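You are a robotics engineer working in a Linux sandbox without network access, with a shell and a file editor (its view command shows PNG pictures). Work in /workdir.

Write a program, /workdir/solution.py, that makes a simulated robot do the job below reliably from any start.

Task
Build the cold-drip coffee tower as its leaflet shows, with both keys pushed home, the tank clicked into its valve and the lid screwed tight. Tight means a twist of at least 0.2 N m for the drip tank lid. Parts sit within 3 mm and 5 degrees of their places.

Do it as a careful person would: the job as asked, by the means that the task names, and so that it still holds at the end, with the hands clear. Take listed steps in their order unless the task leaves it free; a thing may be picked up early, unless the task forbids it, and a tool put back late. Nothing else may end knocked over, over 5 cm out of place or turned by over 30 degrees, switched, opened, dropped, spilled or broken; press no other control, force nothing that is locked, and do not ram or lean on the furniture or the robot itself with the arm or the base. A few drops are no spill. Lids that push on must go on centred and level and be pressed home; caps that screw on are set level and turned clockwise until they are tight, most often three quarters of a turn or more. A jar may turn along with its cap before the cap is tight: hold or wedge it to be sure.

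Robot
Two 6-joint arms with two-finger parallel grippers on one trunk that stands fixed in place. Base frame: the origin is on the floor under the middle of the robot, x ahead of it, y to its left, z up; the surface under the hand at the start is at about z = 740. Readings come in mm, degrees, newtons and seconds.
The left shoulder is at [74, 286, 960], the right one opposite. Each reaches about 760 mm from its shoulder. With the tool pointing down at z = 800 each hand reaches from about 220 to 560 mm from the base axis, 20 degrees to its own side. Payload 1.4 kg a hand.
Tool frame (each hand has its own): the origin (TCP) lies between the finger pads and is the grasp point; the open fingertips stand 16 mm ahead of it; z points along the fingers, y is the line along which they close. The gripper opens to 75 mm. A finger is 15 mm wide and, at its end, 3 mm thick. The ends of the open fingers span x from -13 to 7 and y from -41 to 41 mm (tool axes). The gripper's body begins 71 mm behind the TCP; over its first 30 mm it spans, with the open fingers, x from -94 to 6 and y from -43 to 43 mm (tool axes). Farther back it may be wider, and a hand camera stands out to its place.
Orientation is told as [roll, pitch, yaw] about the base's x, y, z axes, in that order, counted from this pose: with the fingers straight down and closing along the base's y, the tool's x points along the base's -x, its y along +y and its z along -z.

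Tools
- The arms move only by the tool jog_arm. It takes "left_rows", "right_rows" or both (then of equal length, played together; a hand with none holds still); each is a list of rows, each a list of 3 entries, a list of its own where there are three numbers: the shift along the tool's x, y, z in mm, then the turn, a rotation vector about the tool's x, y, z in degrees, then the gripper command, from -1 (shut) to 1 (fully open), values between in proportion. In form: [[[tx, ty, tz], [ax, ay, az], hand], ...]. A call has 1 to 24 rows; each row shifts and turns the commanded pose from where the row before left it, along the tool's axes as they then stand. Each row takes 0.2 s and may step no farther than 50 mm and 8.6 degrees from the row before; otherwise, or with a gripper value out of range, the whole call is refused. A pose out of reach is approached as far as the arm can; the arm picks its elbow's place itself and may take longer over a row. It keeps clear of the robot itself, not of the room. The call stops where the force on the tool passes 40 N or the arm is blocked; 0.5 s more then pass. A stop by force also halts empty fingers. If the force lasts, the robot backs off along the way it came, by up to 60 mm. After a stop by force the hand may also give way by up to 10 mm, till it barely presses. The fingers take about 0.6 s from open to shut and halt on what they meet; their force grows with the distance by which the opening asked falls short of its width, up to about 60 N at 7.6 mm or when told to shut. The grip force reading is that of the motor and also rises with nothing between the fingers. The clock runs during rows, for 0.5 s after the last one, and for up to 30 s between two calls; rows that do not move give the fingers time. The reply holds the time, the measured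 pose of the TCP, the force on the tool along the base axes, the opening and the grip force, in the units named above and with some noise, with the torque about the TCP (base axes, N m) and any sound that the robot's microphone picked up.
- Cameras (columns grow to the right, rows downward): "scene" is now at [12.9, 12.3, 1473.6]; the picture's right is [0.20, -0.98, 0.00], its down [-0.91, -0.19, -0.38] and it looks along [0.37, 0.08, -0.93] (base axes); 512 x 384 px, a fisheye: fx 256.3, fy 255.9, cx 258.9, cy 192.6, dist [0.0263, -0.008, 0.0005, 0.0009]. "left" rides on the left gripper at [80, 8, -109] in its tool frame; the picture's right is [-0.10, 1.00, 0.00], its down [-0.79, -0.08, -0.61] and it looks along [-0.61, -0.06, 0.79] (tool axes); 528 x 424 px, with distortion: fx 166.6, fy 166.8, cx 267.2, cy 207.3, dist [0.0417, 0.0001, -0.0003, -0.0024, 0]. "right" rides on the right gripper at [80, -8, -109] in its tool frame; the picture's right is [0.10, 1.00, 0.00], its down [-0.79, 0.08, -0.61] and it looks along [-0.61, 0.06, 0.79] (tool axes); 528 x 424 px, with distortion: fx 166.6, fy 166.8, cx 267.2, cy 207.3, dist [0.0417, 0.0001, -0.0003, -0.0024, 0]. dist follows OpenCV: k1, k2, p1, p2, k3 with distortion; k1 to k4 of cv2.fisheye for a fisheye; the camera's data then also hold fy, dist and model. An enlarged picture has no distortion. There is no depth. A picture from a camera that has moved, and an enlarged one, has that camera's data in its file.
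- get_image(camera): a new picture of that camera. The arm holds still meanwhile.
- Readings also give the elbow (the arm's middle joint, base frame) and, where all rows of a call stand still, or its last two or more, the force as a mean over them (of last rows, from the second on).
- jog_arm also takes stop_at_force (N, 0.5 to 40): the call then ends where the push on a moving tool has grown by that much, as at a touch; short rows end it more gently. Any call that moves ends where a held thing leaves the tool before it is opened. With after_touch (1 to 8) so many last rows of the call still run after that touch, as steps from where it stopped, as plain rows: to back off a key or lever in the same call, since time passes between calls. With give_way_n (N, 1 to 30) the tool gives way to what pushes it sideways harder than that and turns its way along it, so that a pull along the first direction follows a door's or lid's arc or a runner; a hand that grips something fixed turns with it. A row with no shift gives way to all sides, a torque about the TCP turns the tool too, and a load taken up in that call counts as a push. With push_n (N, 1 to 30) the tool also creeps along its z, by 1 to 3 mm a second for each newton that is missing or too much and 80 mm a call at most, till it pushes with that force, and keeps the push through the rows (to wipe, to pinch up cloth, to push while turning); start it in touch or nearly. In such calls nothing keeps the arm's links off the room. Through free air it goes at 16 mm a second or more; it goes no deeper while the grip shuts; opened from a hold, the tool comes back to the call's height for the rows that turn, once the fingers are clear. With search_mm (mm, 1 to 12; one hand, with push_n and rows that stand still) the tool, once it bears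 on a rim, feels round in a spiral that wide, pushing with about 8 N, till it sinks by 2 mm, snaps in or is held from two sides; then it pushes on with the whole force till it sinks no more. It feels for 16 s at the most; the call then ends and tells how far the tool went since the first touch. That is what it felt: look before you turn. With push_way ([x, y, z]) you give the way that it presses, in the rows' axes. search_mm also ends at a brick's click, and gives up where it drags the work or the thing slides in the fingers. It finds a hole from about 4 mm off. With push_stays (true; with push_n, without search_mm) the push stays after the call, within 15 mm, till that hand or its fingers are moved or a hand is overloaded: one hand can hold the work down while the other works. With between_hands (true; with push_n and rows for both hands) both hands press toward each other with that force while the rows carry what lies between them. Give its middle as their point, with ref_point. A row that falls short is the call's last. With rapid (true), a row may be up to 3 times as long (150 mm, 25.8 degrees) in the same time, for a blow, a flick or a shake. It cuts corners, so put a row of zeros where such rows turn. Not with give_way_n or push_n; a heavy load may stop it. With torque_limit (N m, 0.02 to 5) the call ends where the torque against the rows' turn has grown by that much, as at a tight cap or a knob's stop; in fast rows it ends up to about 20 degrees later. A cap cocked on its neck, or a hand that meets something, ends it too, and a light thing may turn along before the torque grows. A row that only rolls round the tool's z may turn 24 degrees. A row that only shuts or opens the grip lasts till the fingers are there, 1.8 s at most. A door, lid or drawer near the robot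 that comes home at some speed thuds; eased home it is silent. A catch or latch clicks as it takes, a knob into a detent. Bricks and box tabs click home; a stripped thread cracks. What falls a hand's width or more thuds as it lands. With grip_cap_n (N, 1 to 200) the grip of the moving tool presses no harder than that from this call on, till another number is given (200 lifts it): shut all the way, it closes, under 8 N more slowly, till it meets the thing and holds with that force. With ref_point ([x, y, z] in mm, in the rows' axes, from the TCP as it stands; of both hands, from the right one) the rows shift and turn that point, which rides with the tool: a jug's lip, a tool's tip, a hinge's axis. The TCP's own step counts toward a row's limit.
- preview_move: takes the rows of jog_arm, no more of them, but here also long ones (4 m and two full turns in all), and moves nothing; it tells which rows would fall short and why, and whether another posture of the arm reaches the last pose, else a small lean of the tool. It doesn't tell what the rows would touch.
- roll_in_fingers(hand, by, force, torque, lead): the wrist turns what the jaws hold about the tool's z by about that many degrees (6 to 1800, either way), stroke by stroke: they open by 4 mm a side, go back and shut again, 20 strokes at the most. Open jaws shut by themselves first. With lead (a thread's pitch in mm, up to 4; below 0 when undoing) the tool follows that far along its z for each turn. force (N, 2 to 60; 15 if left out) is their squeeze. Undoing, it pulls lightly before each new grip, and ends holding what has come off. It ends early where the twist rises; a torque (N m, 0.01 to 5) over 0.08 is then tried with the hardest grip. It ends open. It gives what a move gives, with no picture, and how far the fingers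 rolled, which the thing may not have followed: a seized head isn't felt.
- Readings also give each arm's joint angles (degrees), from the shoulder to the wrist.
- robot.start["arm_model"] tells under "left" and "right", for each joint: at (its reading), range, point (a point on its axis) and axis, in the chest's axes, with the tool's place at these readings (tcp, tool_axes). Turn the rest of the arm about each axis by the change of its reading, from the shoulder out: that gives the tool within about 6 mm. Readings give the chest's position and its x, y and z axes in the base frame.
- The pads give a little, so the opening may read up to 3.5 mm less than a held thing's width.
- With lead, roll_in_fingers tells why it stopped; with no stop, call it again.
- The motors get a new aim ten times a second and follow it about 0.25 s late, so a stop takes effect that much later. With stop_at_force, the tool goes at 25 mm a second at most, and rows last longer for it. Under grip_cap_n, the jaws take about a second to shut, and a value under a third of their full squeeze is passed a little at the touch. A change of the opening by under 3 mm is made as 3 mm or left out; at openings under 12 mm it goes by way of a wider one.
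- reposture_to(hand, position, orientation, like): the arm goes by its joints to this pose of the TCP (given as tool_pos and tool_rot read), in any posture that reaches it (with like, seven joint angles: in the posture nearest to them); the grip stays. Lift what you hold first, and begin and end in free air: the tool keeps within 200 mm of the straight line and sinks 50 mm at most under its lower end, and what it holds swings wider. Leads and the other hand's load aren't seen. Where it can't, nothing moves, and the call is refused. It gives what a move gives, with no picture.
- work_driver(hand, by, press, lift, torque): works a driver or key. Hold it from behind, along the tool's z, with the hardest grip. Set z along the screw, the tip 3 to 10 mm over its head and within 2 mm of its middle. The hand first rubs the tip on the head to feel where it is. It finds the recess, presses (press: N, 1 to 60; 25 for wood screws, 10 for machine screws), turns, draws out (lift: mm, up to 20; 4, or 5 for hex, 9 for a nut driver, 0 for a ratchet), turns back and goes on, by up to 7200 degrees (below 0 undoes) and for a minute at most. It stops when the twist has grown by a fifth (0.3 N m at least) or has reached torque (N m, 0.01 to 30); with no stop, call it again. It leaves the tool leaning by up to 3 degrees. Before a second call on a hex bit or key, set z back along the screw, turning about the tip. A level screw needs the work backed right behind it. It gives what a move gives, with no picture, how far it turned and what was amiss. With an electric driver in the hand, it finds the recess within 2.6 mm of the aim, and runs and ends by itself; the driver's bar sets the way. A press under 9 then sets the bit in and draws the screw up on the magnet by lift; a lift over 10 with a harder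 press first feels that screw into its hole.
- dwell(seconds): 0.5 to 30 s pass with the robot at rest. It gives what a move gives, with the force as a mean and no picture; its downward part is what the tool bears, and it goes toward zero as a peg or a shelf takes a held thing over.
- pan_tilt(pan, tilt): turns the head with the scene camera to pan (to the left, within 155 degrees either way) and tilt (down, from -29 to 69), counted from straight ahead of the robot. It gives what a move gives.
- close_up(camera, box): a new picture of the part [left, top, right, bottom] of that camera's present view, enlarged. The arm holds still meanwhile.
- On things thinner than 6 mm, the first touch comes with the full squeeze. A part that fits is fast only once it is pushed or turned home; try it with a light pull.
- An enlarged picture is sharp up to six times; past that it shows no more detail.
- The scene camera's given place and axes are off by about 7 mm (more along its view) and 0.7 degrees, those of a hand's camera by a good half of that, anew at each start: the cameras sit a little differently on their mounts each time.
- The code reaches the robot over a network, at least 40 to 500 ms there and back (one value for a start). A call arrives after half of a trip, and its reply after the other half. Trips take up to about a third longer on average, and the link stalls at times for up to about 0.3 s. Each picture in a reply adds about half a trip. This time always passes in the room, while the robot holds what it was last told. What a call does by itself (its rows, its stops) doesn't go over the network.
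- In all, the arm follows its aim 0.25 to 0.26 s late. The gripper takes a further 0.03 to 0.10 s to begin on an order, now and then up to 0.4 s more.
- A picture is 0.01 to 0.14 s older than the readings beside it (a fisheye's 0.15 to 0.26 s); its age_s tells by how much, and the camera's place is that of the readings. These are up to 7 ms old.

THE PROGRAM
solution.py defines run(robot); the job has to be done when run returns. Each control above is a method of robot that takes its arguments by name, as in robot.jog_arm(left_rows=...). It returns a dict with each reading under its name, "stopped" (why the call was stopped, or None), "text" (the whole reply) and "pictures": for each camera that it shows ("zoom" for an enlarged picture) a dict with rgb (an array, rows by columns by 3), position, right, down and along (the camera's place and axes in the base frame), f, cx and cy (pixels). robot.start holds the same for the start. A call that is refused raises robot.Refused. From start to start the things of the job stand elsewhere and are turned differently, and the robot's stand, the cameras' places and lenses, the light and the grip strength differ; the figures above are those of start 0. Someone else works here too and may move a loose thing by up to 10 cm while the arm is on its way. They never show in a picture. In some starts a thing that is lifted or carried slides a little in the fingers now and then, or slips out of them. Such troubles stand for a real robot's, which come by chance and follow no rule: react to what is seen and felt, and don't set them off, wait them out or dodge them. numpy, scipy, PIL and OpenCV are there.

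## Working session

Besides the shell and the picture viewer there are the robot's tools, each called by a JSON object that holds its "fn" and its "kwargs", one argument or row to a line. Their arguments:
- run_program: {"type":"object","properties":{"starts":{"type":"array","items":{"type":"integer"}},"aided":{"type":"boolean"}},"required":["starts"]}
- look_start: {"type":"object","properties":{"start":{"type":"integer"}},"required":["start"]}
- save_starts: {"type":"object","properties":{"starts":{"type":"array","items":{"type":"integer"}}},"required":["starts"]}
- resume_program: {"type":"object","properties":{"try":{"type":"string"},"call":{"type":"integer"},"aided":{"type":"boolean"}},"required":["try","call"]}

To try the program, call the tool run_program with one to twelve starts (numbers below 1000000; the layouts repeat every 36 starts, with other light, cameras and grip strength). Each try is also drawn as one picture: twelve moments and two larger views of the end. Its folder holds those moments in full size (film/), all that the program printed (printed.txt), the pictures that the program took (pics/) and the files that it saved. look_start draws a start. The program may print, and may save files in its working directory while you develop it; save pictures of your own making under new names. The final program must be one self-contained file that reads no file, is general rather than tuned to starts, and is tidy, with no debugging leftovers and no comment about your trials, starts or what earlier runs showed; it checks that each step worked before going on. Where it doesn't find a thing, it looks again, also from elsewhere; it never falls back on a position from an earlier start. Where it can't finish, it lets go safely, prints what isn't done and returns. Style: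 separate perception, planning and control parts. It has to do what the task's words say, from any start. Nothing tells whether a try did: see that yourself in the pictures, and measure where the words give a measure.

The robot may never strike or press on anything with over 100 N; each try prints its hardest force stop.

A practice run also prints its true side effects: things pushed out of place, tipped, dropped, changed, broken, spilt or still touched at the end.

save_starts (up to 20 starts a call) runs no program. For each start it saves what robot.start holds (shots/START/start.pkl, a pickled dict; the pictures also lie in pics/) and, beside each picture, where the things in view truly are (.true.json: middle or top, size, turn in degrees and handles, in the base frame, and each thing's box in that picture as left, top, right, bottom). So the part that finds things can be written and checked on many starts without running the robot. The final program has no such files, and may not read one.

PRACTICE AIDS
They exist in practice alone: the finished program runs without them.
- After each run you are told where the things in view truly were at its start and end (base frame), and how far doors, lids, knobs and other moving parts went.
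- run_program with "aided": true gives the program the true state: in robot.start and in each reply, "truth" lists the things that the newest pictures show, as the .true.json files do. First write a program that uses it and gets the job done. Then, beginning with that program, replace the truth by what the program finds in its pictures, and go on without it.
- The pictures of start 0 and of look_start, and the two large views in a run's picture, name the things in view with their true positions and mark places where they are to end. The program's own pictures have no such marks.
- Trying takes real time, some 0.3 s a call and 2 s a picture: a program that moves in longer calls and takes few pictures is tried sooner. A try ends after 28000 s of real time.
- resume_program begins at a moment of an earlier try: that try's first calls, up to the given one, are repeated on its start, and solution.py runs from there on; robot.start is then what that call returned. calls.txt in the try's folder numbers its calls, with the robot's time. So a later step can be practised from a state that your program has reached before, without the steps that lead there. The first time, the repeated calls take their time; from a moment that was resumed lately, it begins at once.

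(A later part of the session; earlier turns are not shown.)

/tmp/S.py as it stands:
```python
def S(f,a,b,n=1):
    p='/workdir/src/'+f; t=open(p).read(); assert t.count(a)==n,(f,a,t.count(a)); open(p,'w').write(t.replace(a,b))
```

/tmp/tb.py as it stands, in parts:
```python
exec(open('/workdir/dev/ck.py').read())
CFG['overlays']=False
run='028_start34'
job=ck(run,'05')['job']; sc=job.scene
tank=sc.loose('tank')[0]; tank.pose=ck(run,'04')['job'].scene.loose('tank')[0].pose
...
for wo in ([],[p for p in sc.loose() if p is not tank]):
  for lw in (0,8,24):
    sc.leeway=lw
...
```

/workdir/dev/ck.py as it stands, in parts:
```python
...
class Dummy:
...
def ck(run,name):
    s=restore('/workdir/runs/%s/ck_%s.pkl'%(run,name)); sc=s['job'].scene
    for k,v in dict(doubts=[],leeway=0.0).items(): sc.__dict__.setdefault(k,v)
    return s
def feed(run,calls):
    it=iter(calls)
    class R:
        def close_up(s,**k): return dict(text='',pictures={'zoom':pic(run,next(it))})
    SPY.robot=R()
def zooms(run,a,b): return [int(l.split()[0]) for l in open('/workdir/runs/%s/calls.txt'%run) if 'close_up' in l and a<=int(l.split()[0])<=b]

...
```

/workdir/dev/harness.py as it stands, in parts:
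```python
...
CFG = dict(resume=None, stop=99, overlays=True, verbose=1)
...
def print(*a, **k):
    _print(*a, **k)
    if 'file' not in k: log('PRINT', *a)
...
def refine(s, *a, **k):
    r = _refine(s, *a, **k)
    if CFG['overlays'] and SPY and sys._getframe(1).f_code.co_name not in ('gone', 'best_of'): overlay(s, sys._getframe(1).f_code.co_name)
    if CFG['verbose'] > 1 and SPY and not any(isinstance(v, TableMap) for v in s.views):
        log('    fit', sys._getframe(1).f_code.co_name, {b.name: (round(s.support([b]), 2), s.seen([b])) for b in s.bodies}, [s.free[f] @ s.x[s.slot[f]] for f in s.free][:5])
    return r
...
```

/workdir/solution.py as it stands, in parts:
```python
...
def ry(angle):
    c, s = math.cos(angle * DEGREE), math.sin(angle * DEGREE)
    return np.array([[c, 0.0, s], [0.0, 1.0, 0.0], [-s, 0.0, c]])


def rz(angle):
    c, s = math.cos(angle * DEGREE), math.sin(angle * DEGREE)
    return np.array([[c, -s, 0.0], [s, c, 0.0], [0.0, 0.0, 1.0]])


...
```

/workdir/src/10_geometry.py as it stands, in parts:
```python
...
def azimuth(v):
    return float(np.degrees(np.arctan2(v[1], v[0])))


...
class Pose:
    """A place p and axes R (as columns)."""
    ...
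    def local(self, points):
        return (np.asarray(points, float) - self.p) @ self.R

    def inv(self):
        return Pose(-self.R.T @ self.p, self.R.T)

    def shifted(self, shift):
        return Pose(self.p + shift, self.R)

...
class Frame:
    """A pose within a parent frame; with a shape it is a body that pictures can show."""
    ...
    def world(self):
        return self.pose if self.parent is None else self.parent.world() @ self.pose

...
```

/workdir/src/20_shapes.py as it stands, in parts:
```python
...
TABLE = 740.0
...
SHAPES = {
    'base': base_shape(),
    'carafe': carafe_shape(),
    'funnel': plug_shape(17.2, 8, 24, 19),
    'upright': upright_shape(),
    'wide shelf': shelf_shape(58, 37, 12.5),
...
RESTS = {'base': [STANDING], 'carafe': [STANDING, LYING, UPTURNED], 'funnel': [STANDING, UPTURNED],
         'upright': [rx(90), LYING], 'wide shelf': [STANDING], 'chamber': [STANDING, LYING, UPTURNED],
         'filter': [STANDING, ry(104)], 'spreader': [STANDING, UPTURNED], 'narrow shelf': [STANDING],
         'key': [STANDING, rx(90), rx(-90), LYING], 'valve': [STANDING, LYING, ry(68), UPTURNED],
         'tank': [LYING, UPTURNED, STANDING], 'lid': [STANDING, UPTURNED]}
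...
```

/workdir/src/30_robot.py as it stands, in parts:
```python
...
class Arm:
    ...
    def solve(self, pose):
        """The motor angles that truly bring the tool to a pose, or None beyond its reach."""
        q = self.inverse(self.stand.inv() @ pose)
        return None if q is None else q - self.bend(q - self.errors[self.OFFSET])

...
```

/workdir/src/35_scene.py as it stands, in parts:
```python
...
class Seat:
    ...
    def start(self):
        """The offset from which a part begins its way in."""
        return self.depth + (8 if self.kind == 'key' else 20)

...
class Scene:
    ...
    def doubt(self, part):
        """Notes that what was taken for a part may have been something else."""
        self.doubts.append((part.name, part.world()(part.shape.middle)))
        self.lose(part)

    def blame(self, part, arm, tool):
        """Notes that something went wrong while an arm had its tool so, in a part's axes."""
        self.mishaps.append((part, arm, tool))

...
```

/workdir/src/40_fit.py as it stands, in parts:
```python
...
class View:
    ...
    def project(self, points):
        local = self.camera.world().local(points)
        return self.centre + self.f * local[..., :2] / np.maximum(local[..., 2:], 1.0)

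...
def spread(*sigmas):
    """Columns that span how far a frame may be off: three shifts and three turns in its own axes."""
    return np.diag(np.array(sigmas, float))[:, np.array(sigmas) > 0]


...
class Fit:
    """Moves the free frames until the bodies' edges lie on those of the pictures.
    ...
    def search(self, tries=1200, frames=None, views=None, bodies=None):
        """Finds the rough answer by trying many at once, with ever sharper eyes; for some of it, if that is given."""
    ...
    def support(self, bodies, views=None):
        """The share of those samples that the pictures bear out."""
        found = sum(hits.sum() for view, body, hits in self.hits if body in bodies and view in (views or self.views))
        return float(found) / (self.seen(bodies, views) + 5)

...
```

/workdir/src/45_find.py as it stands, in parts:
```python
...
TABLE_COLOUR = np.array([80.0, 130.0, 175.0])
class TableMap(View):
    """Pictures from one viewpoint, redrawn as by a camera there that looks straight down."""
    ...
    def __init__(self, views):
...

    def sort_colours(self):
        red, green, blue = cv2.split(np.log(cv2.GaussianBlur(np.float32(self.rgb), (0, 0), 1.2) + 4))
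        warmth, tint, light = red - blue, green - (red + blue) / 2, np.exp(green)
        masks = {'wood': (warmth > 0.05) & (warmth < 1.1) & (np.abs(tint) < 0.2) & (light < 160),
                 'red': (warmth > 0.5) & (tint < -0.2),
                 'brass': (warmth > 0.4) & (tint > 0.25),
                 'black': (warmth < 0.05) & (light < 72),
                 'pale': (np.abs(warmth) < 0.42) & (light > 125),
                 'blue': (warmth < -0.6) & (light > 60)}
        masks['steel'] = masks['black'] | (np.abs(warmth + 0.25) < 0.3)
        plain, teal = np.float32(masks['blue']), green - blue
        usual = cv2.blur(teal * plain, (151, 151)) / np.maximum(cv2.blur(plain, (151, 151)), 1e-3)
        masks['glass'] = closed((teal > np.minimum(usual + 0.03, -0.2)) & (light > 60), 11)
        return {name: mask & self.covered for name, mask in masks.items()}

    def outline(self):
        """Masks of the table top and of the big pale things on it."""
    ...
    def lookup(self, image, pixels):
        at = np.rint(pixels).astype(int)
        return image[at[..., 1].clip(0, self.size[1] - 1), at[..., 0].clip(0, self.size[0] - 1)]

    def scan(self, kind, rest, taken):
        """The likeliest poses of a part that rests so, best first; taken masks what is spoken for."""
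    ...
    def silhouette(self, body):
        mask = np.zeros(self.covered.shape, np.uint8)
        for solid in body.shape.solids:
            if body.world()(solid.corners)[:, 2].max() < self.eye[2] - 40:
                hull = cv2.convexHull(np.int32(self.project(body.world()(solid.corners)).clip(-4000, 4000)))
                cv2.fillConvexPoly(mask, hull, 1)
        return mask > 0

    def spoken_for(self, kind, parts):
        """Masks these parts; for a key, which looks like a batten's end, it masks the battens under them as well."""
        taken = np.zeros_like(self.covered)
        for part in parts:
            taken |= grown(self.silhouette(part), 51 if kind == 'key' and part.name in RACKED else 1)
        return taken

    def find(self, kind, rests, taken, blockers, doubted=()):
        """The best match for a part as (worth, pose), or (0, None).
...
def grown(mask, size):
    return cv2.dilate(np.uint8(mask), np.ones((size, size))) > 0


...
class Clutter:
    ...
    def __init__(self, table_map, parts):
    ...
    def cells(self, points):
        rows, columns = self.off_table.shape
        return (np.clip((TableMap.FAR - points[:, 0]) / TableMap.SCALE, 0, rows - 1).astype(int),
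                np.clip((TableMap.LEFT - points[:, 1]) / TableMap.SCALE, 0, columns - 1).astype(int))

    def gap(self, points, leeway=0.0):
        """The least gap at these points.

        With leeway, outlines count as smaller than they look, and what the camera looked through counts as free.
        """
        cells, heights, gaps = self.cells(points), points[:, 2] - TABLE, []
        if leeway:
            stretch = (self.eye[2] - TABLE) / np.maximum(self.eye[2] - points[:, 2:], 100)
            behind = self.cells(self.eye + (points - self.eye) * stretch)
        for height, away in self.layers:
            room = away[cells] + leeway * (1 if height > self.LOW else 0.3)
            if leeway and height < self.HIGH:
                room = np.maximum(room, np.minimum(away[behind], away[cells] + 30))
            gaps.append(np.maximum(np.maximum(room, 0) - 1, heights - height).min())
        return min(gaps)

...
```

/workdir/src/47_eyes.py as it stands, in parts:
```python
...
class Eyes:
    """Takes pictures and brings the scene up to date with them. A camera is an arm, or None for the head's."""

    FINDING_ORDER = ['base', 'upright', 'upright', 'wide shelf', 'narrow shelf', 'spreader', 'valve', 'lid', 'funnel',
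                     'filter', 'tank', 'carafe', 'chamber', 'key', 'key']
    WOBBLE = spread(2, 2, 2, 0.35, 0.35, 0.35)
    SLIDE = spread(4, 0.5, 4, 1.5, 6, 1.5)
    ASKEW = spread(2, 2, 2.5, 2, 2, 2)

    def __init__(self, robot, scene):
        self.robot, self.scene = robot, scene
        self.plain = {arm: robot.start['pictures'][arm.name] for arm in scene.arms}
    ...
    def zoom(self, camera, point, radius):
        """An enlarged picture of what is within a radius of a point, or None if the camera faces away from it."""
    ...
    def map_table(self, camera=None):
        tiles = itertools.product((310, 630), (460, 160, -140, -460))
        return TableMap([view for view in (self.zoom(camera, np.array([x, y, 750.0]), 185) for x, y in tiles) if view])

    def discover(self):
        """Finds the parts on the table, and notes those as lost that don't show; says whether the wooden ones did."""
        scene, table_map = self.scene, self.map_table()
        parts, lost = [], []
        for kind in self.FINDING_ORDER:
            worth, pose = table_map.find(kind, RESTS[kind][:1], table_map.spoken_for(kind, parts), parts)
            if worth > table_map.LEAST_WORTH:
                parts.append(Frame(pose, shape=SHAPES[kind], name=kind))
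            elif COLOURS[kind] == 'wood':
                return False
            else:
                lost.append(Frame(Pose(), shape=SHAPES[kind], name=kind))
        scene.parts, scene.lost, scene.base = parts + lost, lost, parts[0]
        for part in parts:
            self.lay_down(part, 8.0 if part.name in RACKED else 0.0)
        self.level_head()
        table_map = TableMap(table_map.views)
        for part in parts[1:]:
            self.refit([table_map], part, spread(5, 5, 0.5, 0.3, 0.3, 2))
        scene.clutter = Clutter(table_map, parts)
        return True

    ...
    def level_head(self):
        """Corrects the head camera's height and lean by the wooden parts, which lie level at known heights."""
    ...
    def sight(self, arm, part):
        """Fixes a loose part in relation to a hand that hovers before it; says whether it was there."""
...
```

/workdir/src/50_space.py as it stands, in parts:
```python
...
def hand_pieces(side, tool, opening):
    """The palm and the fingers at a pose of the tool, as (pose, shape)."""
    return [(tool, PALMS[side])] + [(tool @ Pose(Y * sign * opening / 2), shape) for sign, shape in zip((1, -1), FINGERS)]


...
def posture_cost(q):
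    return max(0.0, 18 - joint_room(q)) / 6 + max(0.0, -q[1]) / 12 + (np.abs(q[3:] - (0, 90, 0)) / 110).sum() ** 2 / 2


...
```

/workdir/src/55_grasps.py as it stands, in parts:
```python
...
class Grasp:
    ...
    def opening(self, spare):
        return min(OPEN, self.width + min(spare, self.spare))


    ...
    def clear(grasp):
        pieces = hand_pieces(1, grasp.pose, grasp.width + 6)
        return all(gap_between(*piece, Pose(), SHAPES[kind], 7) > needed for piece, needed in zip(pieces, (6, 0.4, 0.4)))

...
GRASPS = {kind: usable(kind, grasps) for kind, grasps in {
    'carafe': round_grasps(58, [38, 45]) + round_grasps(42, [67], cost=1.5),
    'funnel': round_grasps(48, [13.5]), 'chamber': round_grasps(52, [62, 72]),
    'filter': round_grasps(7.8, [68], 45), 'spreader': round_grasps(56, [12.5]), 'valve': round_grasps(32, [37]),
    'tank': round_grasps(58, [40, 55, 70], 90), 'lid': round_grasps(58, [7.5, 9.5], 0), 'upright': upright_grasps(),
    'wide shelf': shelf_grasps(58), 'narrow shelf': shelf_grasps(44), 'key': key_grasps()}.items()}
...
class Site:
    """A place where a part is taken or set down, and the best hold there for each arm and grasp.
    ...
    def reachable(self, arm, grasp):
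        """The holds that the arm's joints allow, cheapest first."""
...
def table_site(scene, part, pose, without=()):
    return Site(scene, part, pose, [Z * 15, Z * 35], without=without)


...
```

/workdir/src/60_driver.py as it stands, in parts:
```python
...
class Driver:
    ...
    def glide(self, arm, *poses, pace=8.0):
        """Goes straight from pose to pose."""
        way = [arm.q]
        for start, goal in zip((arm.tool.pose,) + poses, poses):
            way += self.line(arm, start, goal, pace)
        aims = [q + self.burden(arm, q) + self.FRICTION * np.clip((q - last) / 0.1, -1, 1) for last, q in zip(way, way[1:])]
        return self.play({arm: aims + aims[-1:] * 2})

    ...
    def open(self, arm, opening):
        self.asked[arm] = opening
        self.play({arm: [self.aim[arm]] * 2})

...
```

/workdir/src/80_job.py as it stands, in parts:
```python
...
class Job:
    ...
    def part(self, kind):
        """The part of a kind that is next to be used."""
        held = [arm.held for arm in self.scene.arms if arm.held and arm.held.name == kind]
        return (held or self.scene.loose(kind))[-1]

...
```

View /tmp/mc.png

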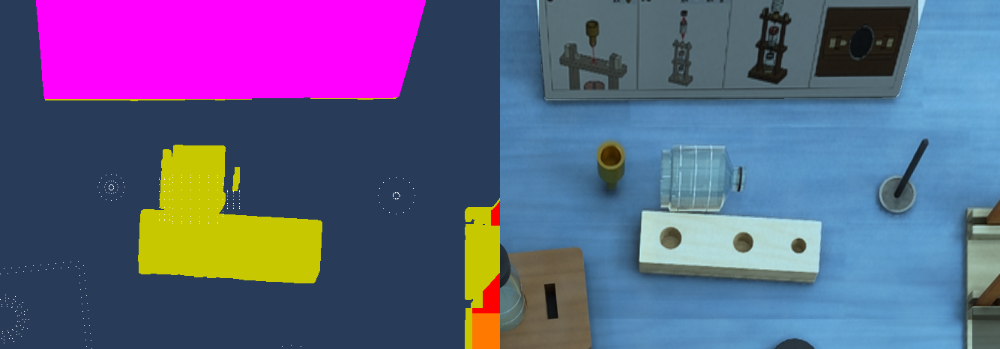

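```bash
cd /workdir; export OMP_NUM_THREADS=1; cat > /tmp/ta.py <<'E'
exec(open('/workdir/dev/ck.py').read())
CFG['overlays']=False
run='028_start31'
job=ck(run,'01')['job']; sc=job.scene
feed(run,zooms(run,0,18)[:8]); tm=job.eyes.map_table()
parts=[]
for kind in ('base','upright','upright'):
    w,p=tm.find(kind,RESTS[kind][:1],tm.spoken_for(kind,parts),parts); parts.append(Frame(p,shape=SHAPES[kind],name=kind))
taken=tm.spoken_for('x',parts)
for kind in ('wide shelf','narrow shelf'):
  for pose in tm.scan(kind,RESTS[kind][0],taken)[:7]:
    ground = Frame(Pose(pose(SHAPES[kind].middle))); body = Frame(ground.pose.inv() @ pose, ground, SHAPES[kind])
    fit = Fit([tm], [body], {ground: spread(3, 3, 4, 1, 1, 5)}, parts).search(300).refine((3, 2, 2))
    inside, mask = tm.silhouette(body), tm.masks['wood'] & ~taken
    rim = grown(inside, 17) & ~grown(inside, 5)
    share, spill = (mask[part].sum() / (part.sum() + 1) for part in (inside, rim))
    print(kind,pose.p.round(),body.world().p.round(),round(azimuth(body.world().R[:,0])),round(fit.support([body]),2),round(share,2),round(spill,2))
im2=tm.rgb.copy(); im2[tm.foreign]//=2; m=np.dstack([tm.masks['wood']*255,tm.foreign*255,tm.table*120]).astype(np.uint8)
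c=sc.clutter.cells(np.array([[700,450,0],[200,-250,0]])); s=np.s_[c[0][0]:c[0][1],c[1][0]:c[1][1]]
out=np.hstack([m[s],im2[s]]); cv2.imwrite('/tmp/mc.png',cv2.resize(out,None,fx=1100/out.shape[1],fy=1100/out.shape[1])[...,::-1])
E
sed -i "s/job=ck(run,'05')/job=ck(run,'04')/; /^feed/,\$d" /tmp/tb.py
(timeout 100 python3 /tmp/ta.py > /tmp/oa.txt 2>&1 &); timeout 100 python3 /tmp/tb.py 2>&1 | cut -c1-230; sleep 7; cat /tmp/oa.txt
```

```text
[[ 0. -1.  0.]
 [ 0.  0.  1.]
 [-1. -0.  0.]] [ 630.4 -136.8  768.8]
0 0 []
0 8 []
0 24 []
11 0 []
11 8 []
11 24 []
2.4 right [ 9.  0. 40.] 90 [ 0.3  0.  -1. ] ['f2-clutter -1.0'] 7
2.4 right [ 9.  0. 53.] 105 [ 0.2  0.3 -0.9] ['f2-clutter -1.0'] 14
2.4 right [ 9.  0. 68.] 105 [ 0.2  0.3 -0.9] ['f2-clutter -1.0'] 13
1.6 right [-9.  0. 40.] 90 [ 0.5 -0.  -0.9] ['f1-clutter -1.0'] 29
1.6 right [-8.  0. 36.] 120 [ 0.2  0.5 -0.8] ['f1-clutter -1.0'] 21
1.6 right [-6.  0. 34.] 135 [ 0.2  0.7 -0.7] ['f1-clutter -1.0'] 29
1.6 right [-4.  0. 32.] 150 [ 0.1  0.9 -0.5] ['f1-clutter -1.0'] 30
137
wide shelf [351. 253. 740.] [351. 253. 743.] 11 0.67 0.9 0.2
wide shelf [ 567. -114.  740.] [ 568. -116.  741.] 87 0.65 0.64 0.0
wide shelf [354. 253. 740.] [352. 253. 742.] 11 0.68 0.9 0.2
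wide shelf [ 560. -114.  740.] [ 555. -115.  739.] 87 0.5 0.65 0.0
wide shelf [ 560. -118.  740.] [ 555. -115.  739.] 87 0.49 0.65 0.0
wide shelf [351. 253. 740.] [351. 252. 744.] 11 0.67 0.9 0.2
wide shelf [354. 253. 740.] [352. 253. 742.] -169 0.67 0.9 0.2
narrow shelf [ 560. -114.  740.] [ 561. -115.  740.] 87 0.98 0.83 0.0
narrow shelf [354. 246. 740.] [353. 246. 742.] 11 0.54 0.88 0.41
narrow shelf [ 560. -139.  740.] [ 560. -141.  740.] 87 0.63 0.71 0.1
narrow shelf [ 563. -114.  740.] [ 562. -115.  740.] 87 0.98 0.83 0.0
narrow shelf [354. 250. 740.] [353. 246. 741.] 11 0.54 0.88 0.41
narrow shelf [ 563. -114.  740.] [ 561. -115.  740.] 87 0.98 0.83 0.0
narrow shelf [354. 242. 740.] [353. 246. 743.] 11 0.55 0.88 0.41
```

View /tmp/mc.png

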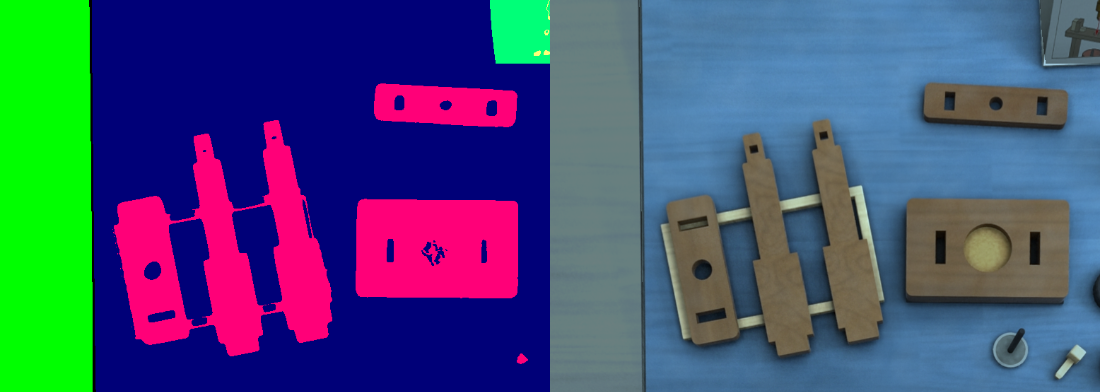

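```bash
cd /workdir; export OMP_NUM_THREADS=1; cat > /tmp/e3.py <<'E'
exec(open('/tmp/S.py').read())
S('47_eyes.py',"'upright', 'wide shelf', 'narrow shelf', 'spreader'","'upright', 'narrow shelf', 'wide shelf', 'spreader'")
S('55_grasps.py','self.scene.leeway < 24:','self.scene.leeway < 36:')
S('55_grasps.py','2.0 * self.scene.blames','3.0 * self.scene.blames')
S('70_hands.py','''            self.scene.blame(part, arm, grasp.pose)
            driver.open(arm, grasp.opening(12))
            driver.glide(arm, tool.shifted(away * Site.STANDOFF))
''','''            self.scene.blame(part, arm, grasp.pose)
            if arm.opening < 3 and part.parent is None:
                self.scene.doubt(part)
            driver.open(arm, grasp.opening(12))
            driver.glide(arm, tool.shifted(away * Site.STANDOFF))
''')
S('45_find.py','''                doubts = sum(''','''                footprint = body.world()(body.shape.cloud) * (1, 1, 0) + Z * TABLE
                worth *= 1 - self.lookup(self.foreign, self.project(footprint)).mean()
                doubts = sum(''')
S('45_find.py','''        ys, xs = np.meshgrid(np.arange(self.LEFT, self.RIGHT, -self.SCALE), np.arange(self.FAR, self.NEAR, -self.SCALE))
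''','''        ys, xs = np.meshgrid(np.arange(self.LEFT, self.RIGHT, -self.SCALE), np.arange(self.FAR, self.NEAR, -self.SCALE))
''')
S('45_find.py','''            at = np.float32(view.project(self.spots))
''','''            bands = np.array_split(self.spots, 16)
            at = np.vstack([np.float32(view.project(band)) for band in bands])
''')
S('45_find.py','''            share *= view.camera.world().local(self.spots)[..., 2] > 25
''','''            share *= np.vstack([view.camera.world().local(band)[..., 2] > 25 for band in bands])
''')
E
python3 /tmp/e3.py
cat > /tmp/ta.py <<'E'
exec(open('/workdir/dev/ck.py').read())
import re,resource
CFG['overlays']=False
print('rss0',resource.getrusage(0).ru_maxrss//1000)
old=TableMap.find; out=[]
def f(s,kind,*a,**k):
    r=old(s,kind,*a,**k); out.append('%s %.2f %s'%(kind[:6],r[0],r[1] and r[1](SHAPES[kind].middle)[:2].round().astype(int))); return r
TableMap.find=f
for run in sys.argv[1:]:
    job=ck(run,'01')['job']; sc=job.scene
    feed(run,zooms(run,0,18)[:8]); job.eyes.level_head=lambda:None; job.eyes.lay_down=lambda p,h:None
    job.eyes.discover(); print(run,'|'.join(out),resource.getrusage(0).ru_maxrss//1000); out.clear(); del job,sc
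E
sed -i 's/for lw in (0,8,24)/for lw in (24,28,32,36)/; /^sc.leeway=24/,$d' /tmp/tb.py
(timeout 100 python3 /tmp/ta.py 028_start31 028_start35 027_start20 > /tmp/oa.txt 2>&1 &); timeout 100 python3 /tmp/tb.py 2>&1 | cut -c1-230; timeout 100 python3 /tmp/ta.py 028_start34 028_start28; sleep 6; cat /tmp/oa.txt; grep -n "def distances" -A16 src/40_fit.py;  grep -n "class View" -A22 src/40_fit.py; awk 'length>120{print FILENAME": "FNR": "length}' src/*.py
```

```text
[[ 0. -1.  0.]
 [ 0.  0.  1.]
 [-1. -0.  0.]] [ 630.4 -136.8  768.8]
0 24 []
0 28 []
0 32 []
0 36 []
11 24 []
11 28 []
11 32 []
11 36 []
rss0 102
028_start34 base 0.96 [488 145]|uprigh 0.90 [474 432]|uprigh 0.86 [474 343]|narrow 0.97 [638 147]|wide s 0.90 [460 525]|spread 0.72 [ 324 -141]|valve 0.77 [646  17]|lid 0.75 [ 424 -198]|funnel 0.78 [335  20]|filter 0.81 [ 636 -326]|tank 0.71 [633 -90]|carafe 0.59 [ 473 -112]|chambe 0.44 [ 347 -346]|key 0.91 [405 -36]|key 0.83 [283 296] 586
028_start28 base 0.96 [527   4]|uprigh 0.91 [510 382]|uprigh 0.89 [505 292]|narrow 0.86 [596 199]|wide s 0.92 [500 474]|spread 0.71 [ 400 -201]|valve 0.81 [ 601 -212]|lid 0.74 [ 513 -158]|funnel 0.77 [ 504 -247]|filter 0.85 [ 418 -305]|tank 0.63 [ 711 -153]|carafe 0.68 [658 -12]|chambe 0.48 [ 492 -332]|key 0.87 [444 138]|key 0.80 [411 -55] 586
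rss0 102
028_start31 base 0.96 [ 373 -103]|uprigh 0.89 [381 164]|uprigh 0.87 [399  77]|narrow 0.98 [ 562 -115]|wide s 0.54 [351 253]|spread 0.73 [ 256 -376]|valve 0.82 [ 570 -430]|lid 0.71 [ 327 -268]|funnel 0.69 [ 232 -270]|filter 0.93 [ 254 -135]|tank 0.66 [ 314 -563]|carafe 0.63 [ 491 -291]|chambe 0.54 [ 413 -542]|key 0.89 [ 235 -206]|key 0.74 [ 264 -444] 585
028_start35 base 0.97 [543  58]|uprigh 0.91 [550 326]|uprigh 0.87 [547 236]|narrow 0.97 [654  29]|wide s 0.93 [536 418]|spread 0.76 [ 430 -184]|valve 0.82 [ 392 -361]|lid 0.78 [ 482 -322]|funnel 0.72 [ 564 -143]|filter 0.79 [ 489 -112]|tank 0.50 [ 614 -449]|carafe 0.72 [726 -53]|chambe 0.69 [ 398 -276]|key 0.88 [389 108]|key 0.85 [393 -60] 585
027_start20 base 0.97 [436 -78]|uprigh 0.91 [442 105]|uprigh 0.71 [437 194]|narrow 0.78 [636 -11]|wide s 0.78 [414 284]|spread 0.76 [ 303 -246]|valve 0.82 [ 628 -512]|lid 0.80 [ 350 -527]|funnel 0.71 [ 293 -433]|filter 0.93 [ 252 -144]|tank 0.70 [ 448 -280]|carafe 0.64 [ 605 -116]|chambe 0.58 [ 422 -431]|key 0.80 [322 -67]|key 0.73 [ 570 -220] 585
29:    def distances(self):
30-        """For each direction, how far every pixel is from an edge that faces that way."""
31-        if self._distances is None:
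32-            dx, dy = (cv2.GaussianBlur(d, (0, 0), 0.8) for d in (self.dx, self.dy))
33-            found = cv2.Canny((16 * dx).astype(np.int16), (16 * dy).astype(np.int16),
34-                              16 * 1.2 * self.grain, 16 * 2.2 * self.grain, L2gradient=True) > 0
35-            facing = np.arctan2(2 * (dx * dy).sum(2), (dx * dx - dy * dy).sum(2)) / (2 * np.pi)
36-            self._distances = np.stack([
37-                cv2.distanceTransform(
38-                    np.uint8(~(found & (np.abs((facing - k / self.DIRECTIONS + 0.5) % 1 - 0.5) < 0.1))),
39-                    cv2.DIST_L2, 3) for k in range(self.DIRECTIONS)])
40-        return self._distances
41-
42-    def edge_offsets(self, pixels, normals, kinds, reach):
43-        """How far along its normal each pixel is from the likeliest edge, and how clear that is."""
44-        span = np.arange(-reach - 3.0, reach + 3.01, 0.5, dtype=np.float32)
45-        across = np.c_[-normals[:, 1], normals[:, 0]]
7:class View:
8-    """An enlarged picture, free of distortion, and the frame of the camera that took it."""
9-
10-    DIRECTIONS = 8
11-
12-    def __init__(self, picture, camera):
13-        self.rgb, self.camera = picture['rgb'], camera
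14-        self.f, self.centre = float(picture['f']), np.array([picture['cx'], picture['cy']], float)
15-        self.size = np.array(self.rgb.shape[1::-1])
16-        self.image = cv2.GaussianBlur(255 * (self.rgb.astype(np.float32) / 255) ** 0.8, (0, 0), 0.8)
17-        self.dx = cv2.Sobel(self.image, cv2.CV_32F, 1, 0) / 4
18-        self.dy = cv2.Sobel(self.image, cv2.CV_32F, 0, 1) / 4
19-        self.grain = max(0.6, float(np.percentile(np.sqrt((self.dx ** 2 + self.dy ** 2).sum(2)), 35)))
20-        self._distances = None
21-
22-    def project(self, points):
23-        local = self.camera.world().local(points)
24-        return self.centre + self.f * local[..., :2] / np.maximum(local[..., 2:], 1.0)
25-
26-    def inside(self, pixels, border=4):
27-        return ((pixels > border) & (pixels < self.size - 1 - border)).all(-1)
28-
29-    def distances(self):
src/30_robot.py: 22: 124
src/35_scene.py: 38: 123
src/45_find.py: 155: 121
src/47_eyes.py: 51: 121
src/47_eyes.py: 114: 126
src/47_eyes.py: 234: 123
src/50_space.py: 20: 122
src/50_space.py: 230: 124
src/55_grasps.py: 39: 127
src/55_grasps.py: 58: 128
src/55_grasps.py: 91: 121
src/55_grasps.py: 293: 121
src/55_grasps.py: 450: 130
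src/60_driver.py: 100: 124
src/60_driver.py: 121: 125
```

```bash
cd /workdir; export OMP_NUM_THREADS=1; cat >> /tmp/tb.py <<'E'
sc.leeway=36
site=table_site(sc,tank,tank.pose); rows=[]
for a in sc.arms:
  for g in GRASPS['tank']:
    for h in site.reachable(a,g):
      q=a.solve(h.tool); rows.append((site.spaces[a].gap(q,65),a,g,h,q))
for gp,a,g,h,q in sorted(rows,key=lambda r:-r[0])[:5]:
    print(round(gp,1),a.name,g.pose.p.round(),h.tool.R[:,2].round(2),[round(site.spaces[a].gap(a.solve(h.tool.shifted(Z*d)),65),1) for d in (0,15,35,55)])
    for P,s in hand_pieces(a.side,h.tool,65)[1:]:
        pts=P(s.cloud)+3*Z; c=sc.clutter.cells(pts); hh=pts[:,2]-TABLE
        print('   ',[(int(H),round(float(aw[c].min()),1)) for H,aw in sc.clutter.layers],round(hh.min(),1),round(sc.clutter.gap(pts,36),1))
E
sed -i 's/for lw in (24,28,32,36)/for lw in ()/' /tmp/tb.py
cat > /tmp/tm.py <<'E'
exec(open('/workdir/dev/ck.py').read())
import resource,tracemalloc
CFG['overlays']=False
def wrap_(cls,name):
    old=getattr(cls,name)
    def f(*a,**k):
        b=tracemalloc.get_traced_memory()[0]; r=old(*a,**k); c,p=tracemalloc.get_traced_memory()
        if p>f.top[0]+5e6: f.top[0]=p; print(cls.__name__,name,b//10**6,c//10**6,p//10**6,resource.getrusage(0).ru_maxrss//1000)
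        return r
    f.top=TOP; setattr(cls,name,f)
TOP=[0]
for c,n in ((View,'__init__'),(View,'distances'),(TableMap,'sort_colours'),(TableMap,'outline'),(TableMap,'__init__'),(TableMap,'scan'),(TableMap,'find'),(Clutter,'__init__')): wrap_(c,n)
run='028_start35'
job=ck(run,'01')['job']; sc=job.scene
tracemalloc.start()
feed(run,zooms(run,0,18)[:8]); job.eyes.level_head=lambda:None; job.eyes.lay_down=lambda p,h:None
job.eyes.FINDING_ORDER=job.eyes.FINDING_ORDER[:6]
job.eyes.discover()
E
(timeout 100 python3 /tmp/tm.py > /tmp/oa.txt 2>&1 &); timeout 100 python3 /tmp/tb.py 2>&1 | cut -c1-230; sleep 10; cat /tmp/oa.txt; python3 -c "
from PIL import Image;import glob;print(Image.open(sorted(glob.glob('runs/028_start35/pics/*zoom.png'))[0]).size)"
```

```text
[[ 0. -1.  0.]
 [ 0.  0.  1.]
 [-1. -0.  0.]] [ 630.4 -136.8  768.8]
-1.0 left [ 4.  0. 44.] [ 0.3 -0.7 -0.6] [np.float64(-1.0), np.float64(6.7), 10.0, 10.0]
    [(8, 370.5), (20, -12.9), (80, 80.8), (185, 306.0), (300, 80.8)] 37.0 45.9
    [(8, 338.4), (20, -36.1), (80, 136.7), (185, 294.8), (300, 136.7)] 3.3 -1.0
-1.0 left [ 6.  0. 46.] [ 0.3 -0.7 -0.6] [np.float64(-1.0), np.float64(8.0), 10.0, 10.0]
    [(8, 367.5), (20, -13.8), (80, 82.5), (185, 308.6), (300, 82.5)] 39.5 45.9
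    [(8, 335.1), (20, -35.2), (80, 138.4), (185, 296.7), (300, 138.4)] 5.7 -1.0
-1.0 left [ 6.  0. 46.] [ 0.5 -0.7 -0.5] [np.float64(-1.0), np.float64(5.0), 10.0, 10.0]
    [(8, 360.8), (20, -33.4), (80, 85.1), (185, 312.3), (300, 85.1)] 47.8 45.4
    [(8, 334.4), (20, -34.4), (80, 131.5), (185, 290.7), (300, 131.5)] 0.1 -1.0
-1.0 left [-8.  0. 44.] [ 0.6 -0.5 -0.6] [np.float64(-1.0), np.float64(2.7), 10.0, 10.0]
    [(8, 285.9), (20, -35.2), (80, 131.5), (185, 318.9), (300, 131.5)] 0.7 -1.0
    [(8, 312.0), (20, -10.3), (80, 86.0), (185, 334.5), (300, 86.0)] 48.4 44.2
-1.0 left [-8.  0. 43.] [ 0.7 -0.3 -0.7] [np.float64(-1.0), np.float64(5.0), 10.0, 10.0]
    [(8, 285.4), (20, -35.2), (80, 131.5), (185, 319.7), (300, 131.5)] 1.0 -1.0
    [(8, 312.4), (20, -12.9), (80, 86.0), (185, 335.6), (300, 86.0)] 48.7 44.6
View __init__ 1 10 17 147
View __init__ 11 20 27 160
View __init__ 21 31 37 169
View __init__ 31 41 47 178
View __init__ 42 51 57 190
View __init__ 52 61 68 199
View __init__ 62 72 78 209
View __init__ 72 82 88 221
View __init__ 204 248 278 420
TableMap sort_colours 248 258 313 446
View __init__ 335 380 410 571
TableMap sort_colours 380 390 445 582
(512, 512)
```

```bash
cd /workdir; export OMP_NUM_THREADS=1; cat > /tmp/e4.py <<'E'
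exec(open('/tmp/S.py').read())
S('45_find.py','room = away[cells] + leeway * (1 if height > self.LOW else 0.3)','room = away[cells] + (leeway if height > self.LOW else max(0.3 * leeway, leeway - 10))')
t=open('/workdir/src/45_find.py').read()
a=t.index("        ys, xs = np.meshgrid(np.arange(self.LEFT"); b=t.index("    def sort_colours(self):")
t=t[:a]+'''        ys, xs = np.arange(self.LEFT, self.RIGHT, -self.SCALE), np.arange(self.FAR, self.NEAR, -self.SCALE)
        self.spots = np.dstack(np.broadcast_arrays(xs[:, None], ys, TABLE))
        rgb, self.covered = self.mosaic()
        picture = {'rgb': rgb, 'f': (self.eye[2] - TABLE) / self.SCALE,
                   'cx': (self.LEFT - self.eye[1]) / self.SCALE, 'cy': (self.FAR - self.eye[0]) / self.SCALE}
        super().__init__(picture, Frame(Pose(self.eye, np.c_[-Y, -X, -Z])))
        self.masks = self.sort_colours()
        self.table, self.foreign = self.outline()

    def mosaic(self):
        """The pictures blended, with the table brought to its usual colour, and the mask of what they cover."""
        total, weight = np.zeros(self.spots.shape, np.float32), np.zeros(self.spots.shape[:2], np.float32)
        bands = np.array_split(self.spots, 16)
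        for view in self.views:
            at = np.vstack([np.float32(view.project(band)) for band in bands])
            share = np.clip(np.minimum(at, np.float32(view.size - 1) - at).min(2) / 20, 0, 1) * view.f ** 2
            share *= np.vstack([view.camera.world().local(band)[..., 2] > 25 for band in bands])
            tile = np.float32(cv2.remap(view.rgb, at[..., 0], at[..., 1], cv2.INTER_LINEAR)) + 1
            both = (share > 0) & (weight > 0)
            if both.sum() > 500:
                tile *= np.median(total[both] / weight[both, None] / tile[both], axis=0)
            total += tile * share[..., None]
            weight += share
        total /= np.maximum(weight, 1e-6)[..., None]
        blue = (total[..., 2] > 1.3 * total[..., 0]) & (total[..., 2] > 70)
        if blue.sum() > 500:
            total *= TABLE_COLOUR / np.median(total[blue], axis=0)
        return np.uint8(total.clip(0, 255)), weight > 0

'''+t[b:]
open('/workdir/src/45_find.py','w').write(t)
S('47_eyes.py','''        self.level_head()
        table_map = TableMap(table_map.views)
''','''        views, table_map = table_map.views, None
        self.level_head()
        table_map = TableMap(views)
''')
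E
python3 /tmp/e4.py; sed -i 's/for lw in ()/for lw in (8,12,16,20,24,28,32,36)/; /^sc.leeway=36/,$d' /tmp/tb.py
(timeout 120 python3 dev/mock.py 9 > /tmp/mock.txt 2>&1 &); timeout 100 python3 /tmp/tb.py 2>&1 | cut -c1-200 | tail -n +4 | head -8; timeout 100 python3 /tmp/ta.py 028_start31 028_start33; sleep 8; tail -4 /tmp/mock.txt | cut -c1-200; cat src/*.py > solution.py; python3 -m pyflakes solution.py 2>&1 | head; head -16 solution.py; grep -n -E "open\(['\"]|SPY|CFG|truth" solution.py
```

```text
0 8 []
0 12 []
0 16 []
0 20 []
0 24 []
0 28 [(np.float64(5.7), 'right', array([ 0.,  0., 55.]), 120), (np.float64(6.0), 'right', array([-8.,  0., 36.]), 120)]
11 8 []
11 12 []
rss0 102
028_start31 base 0.96 [ 373 -103]|uprigh 0.89 [381 164]|uprigh 0.87 [399  77]|narrow 0.98 [ 562 -115]|wide s 0.54 [351 253]|spread 0.73 [ 256 -376]|valve 0.82 [ 570 -430]|lid 0.71 [ 327 -268]|funnel 0.69 [ 232 -270]|filter 0.93 [ 254 -135]|tank 0.66 [ 314 -563]|carafe 0.63 [ 491 -291]|chambe 0.54 [ 413 -542]|key 0.89 [ 235 -206]|key 0.74 [ 264 -444] 435
028_start33 base 0.97 [467 -89]|uprigh 0.89 [410 209]|uprigh 0.70 [392 121]|narrow 0.98 [594  26]|wide s 0.87 [413 301]|spread 0.73 [ 418 -328]|valve 0.78 [ 497 -534]|lid 0.75 [ 439 -450]|funnel 0.74 [ 271 -216]|filter 0.93 [ 286 -129]|tank 0.82 [ 684 -122]|carafe 0.66 [ 320 -304]|chambe 0.47 [ 334 -530]|key 0.83 [312   4]|key 0.80 [ 364 -179] 439
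  seating the spreader      3.5s pick spreader l t15 w56 c0.7 | fit l t15 w56 c3.1 
  seating the narrow shelf  2.7s pick narrow shelf l t30 w26 c1.5 | handover | fit r t90 w10 c1.7 
  seating the key           1.2s pick key l t42 w14 c0.6 | fit l t42 w14 c3.9 
  seating the key           3.7s pick key r t52 w16 c0.8 | put [290.  -0.] | pick key l t42 w14 c0.1 | fit l t42 w14 c3.5 
python3.13: No module named pyflakes
"""Builds the cold-drip coffee tower with two arms.

The file has five parts: geometry, models (the parts and the robot), perception,
planning and control. Lengths are in mm, angles in degrees, forces in newtons.
"""
import itertools
import math

import cv2
import numpy as np
from scipy.linalg import block_diag
from scipy.spatial import ConvexHull
from scipy.spatial.transform import Rotation


# =============================================================================
```

```bash
cd /workdir; awk 'length>120{print FILENAME":"FNR":"$0}' src/*.py; tail -3 /tmp/mock.txt | cut -c1-160; grep -n "#" solution.py | grep -v "=====" | cut -c1-130
```

```text
src/30_robot.py:22:        return Solid([(x, side * y, z) for z, back, inner, outer in levels for x in (back, 7) for y in (inner, outer)], 6.0)
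src/35_scene.py:38:            [Seat('key', ['upright', 'narrow shelf'], (side * (SLOT_X - 1), 0, 258.3), [28], 90 - 90 * side, -side * X, 10)
src/45_find.py:159:                rank = (worth + (worth > self.LEAST_WORTH)) * (1.0 if rest is rests[0] else 0.88) * 0.8 ** min(doubts, 2)
src/47_eyes.py:51:        low, high = (np.clip(pixels.mean(0) + side * half, 0, plain['rgb'].shape[1::-1]).astype(int) for side in (-1, 1))
src/47_eyes.py:115:            taken = np.any([table_map.silhouette(body) for body in known if part.shape.glass or not body.shape.glass], axis=0)
src/47_eyes.py:235:        free = {**dict.fromkeys(views, self.WOBBLE / 1.3), arm.tool: self.WOBBLE * (1 + in_hand), arm.grip: self.SLIDE / 2}
src/50_space.py:20:    return [(tool, PALMS[side])] + [(tool @ Pose(Y * sign * opening / 2), shape) for sign, shape in zip((1, -1), FINGERS)]
src/50_space.py:230:        options.append((norm(target - eye) / 100 + 2 * alike ** 2 + 2 * abs(sight[2] + 0.45) + posture_cost(q) / 3, q, eye))
src/55_grasps.py:39:    return [pinch(Z * height, Y, ry(-tilt) @ -Z, width, bite, cost + 0.3 * rank + min(2.0, (wrap(tilt - best_tilt) / 70) ** 2))
src/55_grasps.py:58:    grasps += [tip_pinch(Z - X * place, Y, -Z, -lean, width, place / 35) for place in (22, 35, 50, 65) for lean in (60, 75, 88)]
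src/55_grasps.py:91:        return all(gap_between(*piece, Pose(), SHAPES[kind], 7) > needed for piece, needed in zip(pieces, (6, 0.4, 0.4)))
src/55_grasps.py:293:    draws = np.random.default_rng(1).uniform((-180, -110, -110, 300, -200, 820), (180, 5, 50, 520, 200, 1020), (2500, 6))
src/55_grasps.py:450:        (2 * (lean / 30) ** 2, Pose(place, rz(toward) @ ry(lean) @ rz(spin)) @ own.pose) for toward, lean, spin, *place in draws])
src/60_driver.py:100:        aims = [q + self.burden(arm, q) + self.FRICTION * np.clip((q - last) / 0.1, -1, 1) for last, q in zip(way, way[1:])]
src/60_driver.py:121:            wrist = np.where(np.abs(goal - arm.q) > 0.7, 0.6 * (goal - arm.q), 0.0) * (0, 0, 0, turn < 2, turn < 2, turn < 2)
  screwing the lid on      11.0s pick tank r t28 w58 c3.4 | put [ 272. -120.] | pick tank l t7 w58 c0.6 | pick lid r t0 w58 c1.7 | screw at [ 335. -292.  831.] 
  seating the tank          0.6s fit l t97 w58 c0.8 
  OK rows 4267 calls 462 cpu 46
17:# Geometry
183:# Models: the parts
396:# The ways a part can rest, the usual one first.
412:# Models: the robot
419:STIFFNESS = np.array([80.0, 80.0, 80.0, 10.0, 10.0, 10.0]) * DEGREE  # N m for each degree
456:# The room that the robot keeps free round its beam, its head's mast and the arms' posts.
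617:# Models: the tower and the scene
723:# Perception: fitting the models to pictures
947:# Perception: finding things on the table
1182:# Perception: looking with the robot's cameras
1450:# Planning: free room and routes
1697:# Planning: grasps
1796:# Grasps of the tank and of its lid that leave the hands room to turn the one on the other.
1801:# The open fingers astride a key's head and its upright, just over the shank, in the axes of the key when it is home.
1807:# Planning: getting a part into a hand that can use it
2160:# Control: moving the arms
2294:# Control: handling parts
2485:# Control: putting parts into their seats
2832:# The job
```

```bash
cd /workdir; cp solution.py /tmp/before.py; cat > /tmp/e5.py <<'E'
exec(open('/tmp/S.py').read())
def W(f,a,b,n): S(f,a+' '+b,a+'\n'+' '*n+b)
W('30_robot.py',"for z, back, inner, outer in levels","for x in (back, 7)",22)
W('35_scene.py',"0, 258.3), [28],","90 - 90 * side",18)
S('45_find.py',"rank = (worth + (worth > self.LEAST_WORTH)) * (1.0 if rest is rests[0] else 0.88) * 0.8 ** min(doubts, 2)","rank = ((worth + (worth > self.LEAST_WORTH)) * (1.0 if rest is rests[0] else 0.88)\n                        * 0.8 ** min(doubts, 2))")
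W('47_eyes.py',"shape[1::-1]).astype(int)","for side in (-1, 1))",21)
W('47_eyes.py',"for body in known","if part.shape.glass or not",28)
W('47_eyes.py',"self.WOBBLE * (1 + in_hand),","arm.grip:",16)
W('50_space.py',"sign * opening / 2), shape)","for sign, shape",36)
W('50_space.py',"abs(sight[2] + 0.45) + posture_cost(q) / 3,","q, eye))",24)
W('55_grasps.py',"ry(-tilt) @ -Z, width, bite,","cost + 0.3 * rank",18)
W('55_grasps.py',"-lean, width, place / 35)","for place in (22",15)
W('55_grasps.py',"SHAPES[kind], 7) > needed","for piece, needed",19)
W('55_grasps.py',"(180, 5, 50, 520, 200, 1020),","(2500, 6))",45)
W('55_grasps.py',"rz(spin)) @ own.pose)","for toward",8)
W('60_driver.py',"/ 0.1, -1, 1)","for last, q",16)
S('60_driver.py',"wrist = np.where(np.abs(goal - arm.q) > 0.7, 0.6 * (goal - arm.q), 0.0) * (0, 0, 0, turn < 2, turn < 2, turn < 2)","wrist = (np.where(np.abs(goal - arm.q) > 0.7, 0.6 * (goal - arm.q), 0.0)\n                     * (0, 0, 0, turn < 2, turn < 2, turn < 2))")
E
python3 /tmp/e5.py; cat src/*.py > solution.py; python3 -c "
import ast
print(ast.dump(ast.parse(open('solution.py').read()))==ast.dump(ast.parse(open('/tmp/before.py').read())))
exec(open('solution.py').read()); print(run)"; awk 'length>120' solution.py | wc -l; cp solution.py /tmp/final_candidate.py; pgrep -fa mock
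```

```text
True
<function run at 0x7fd58095ce00>
0
```

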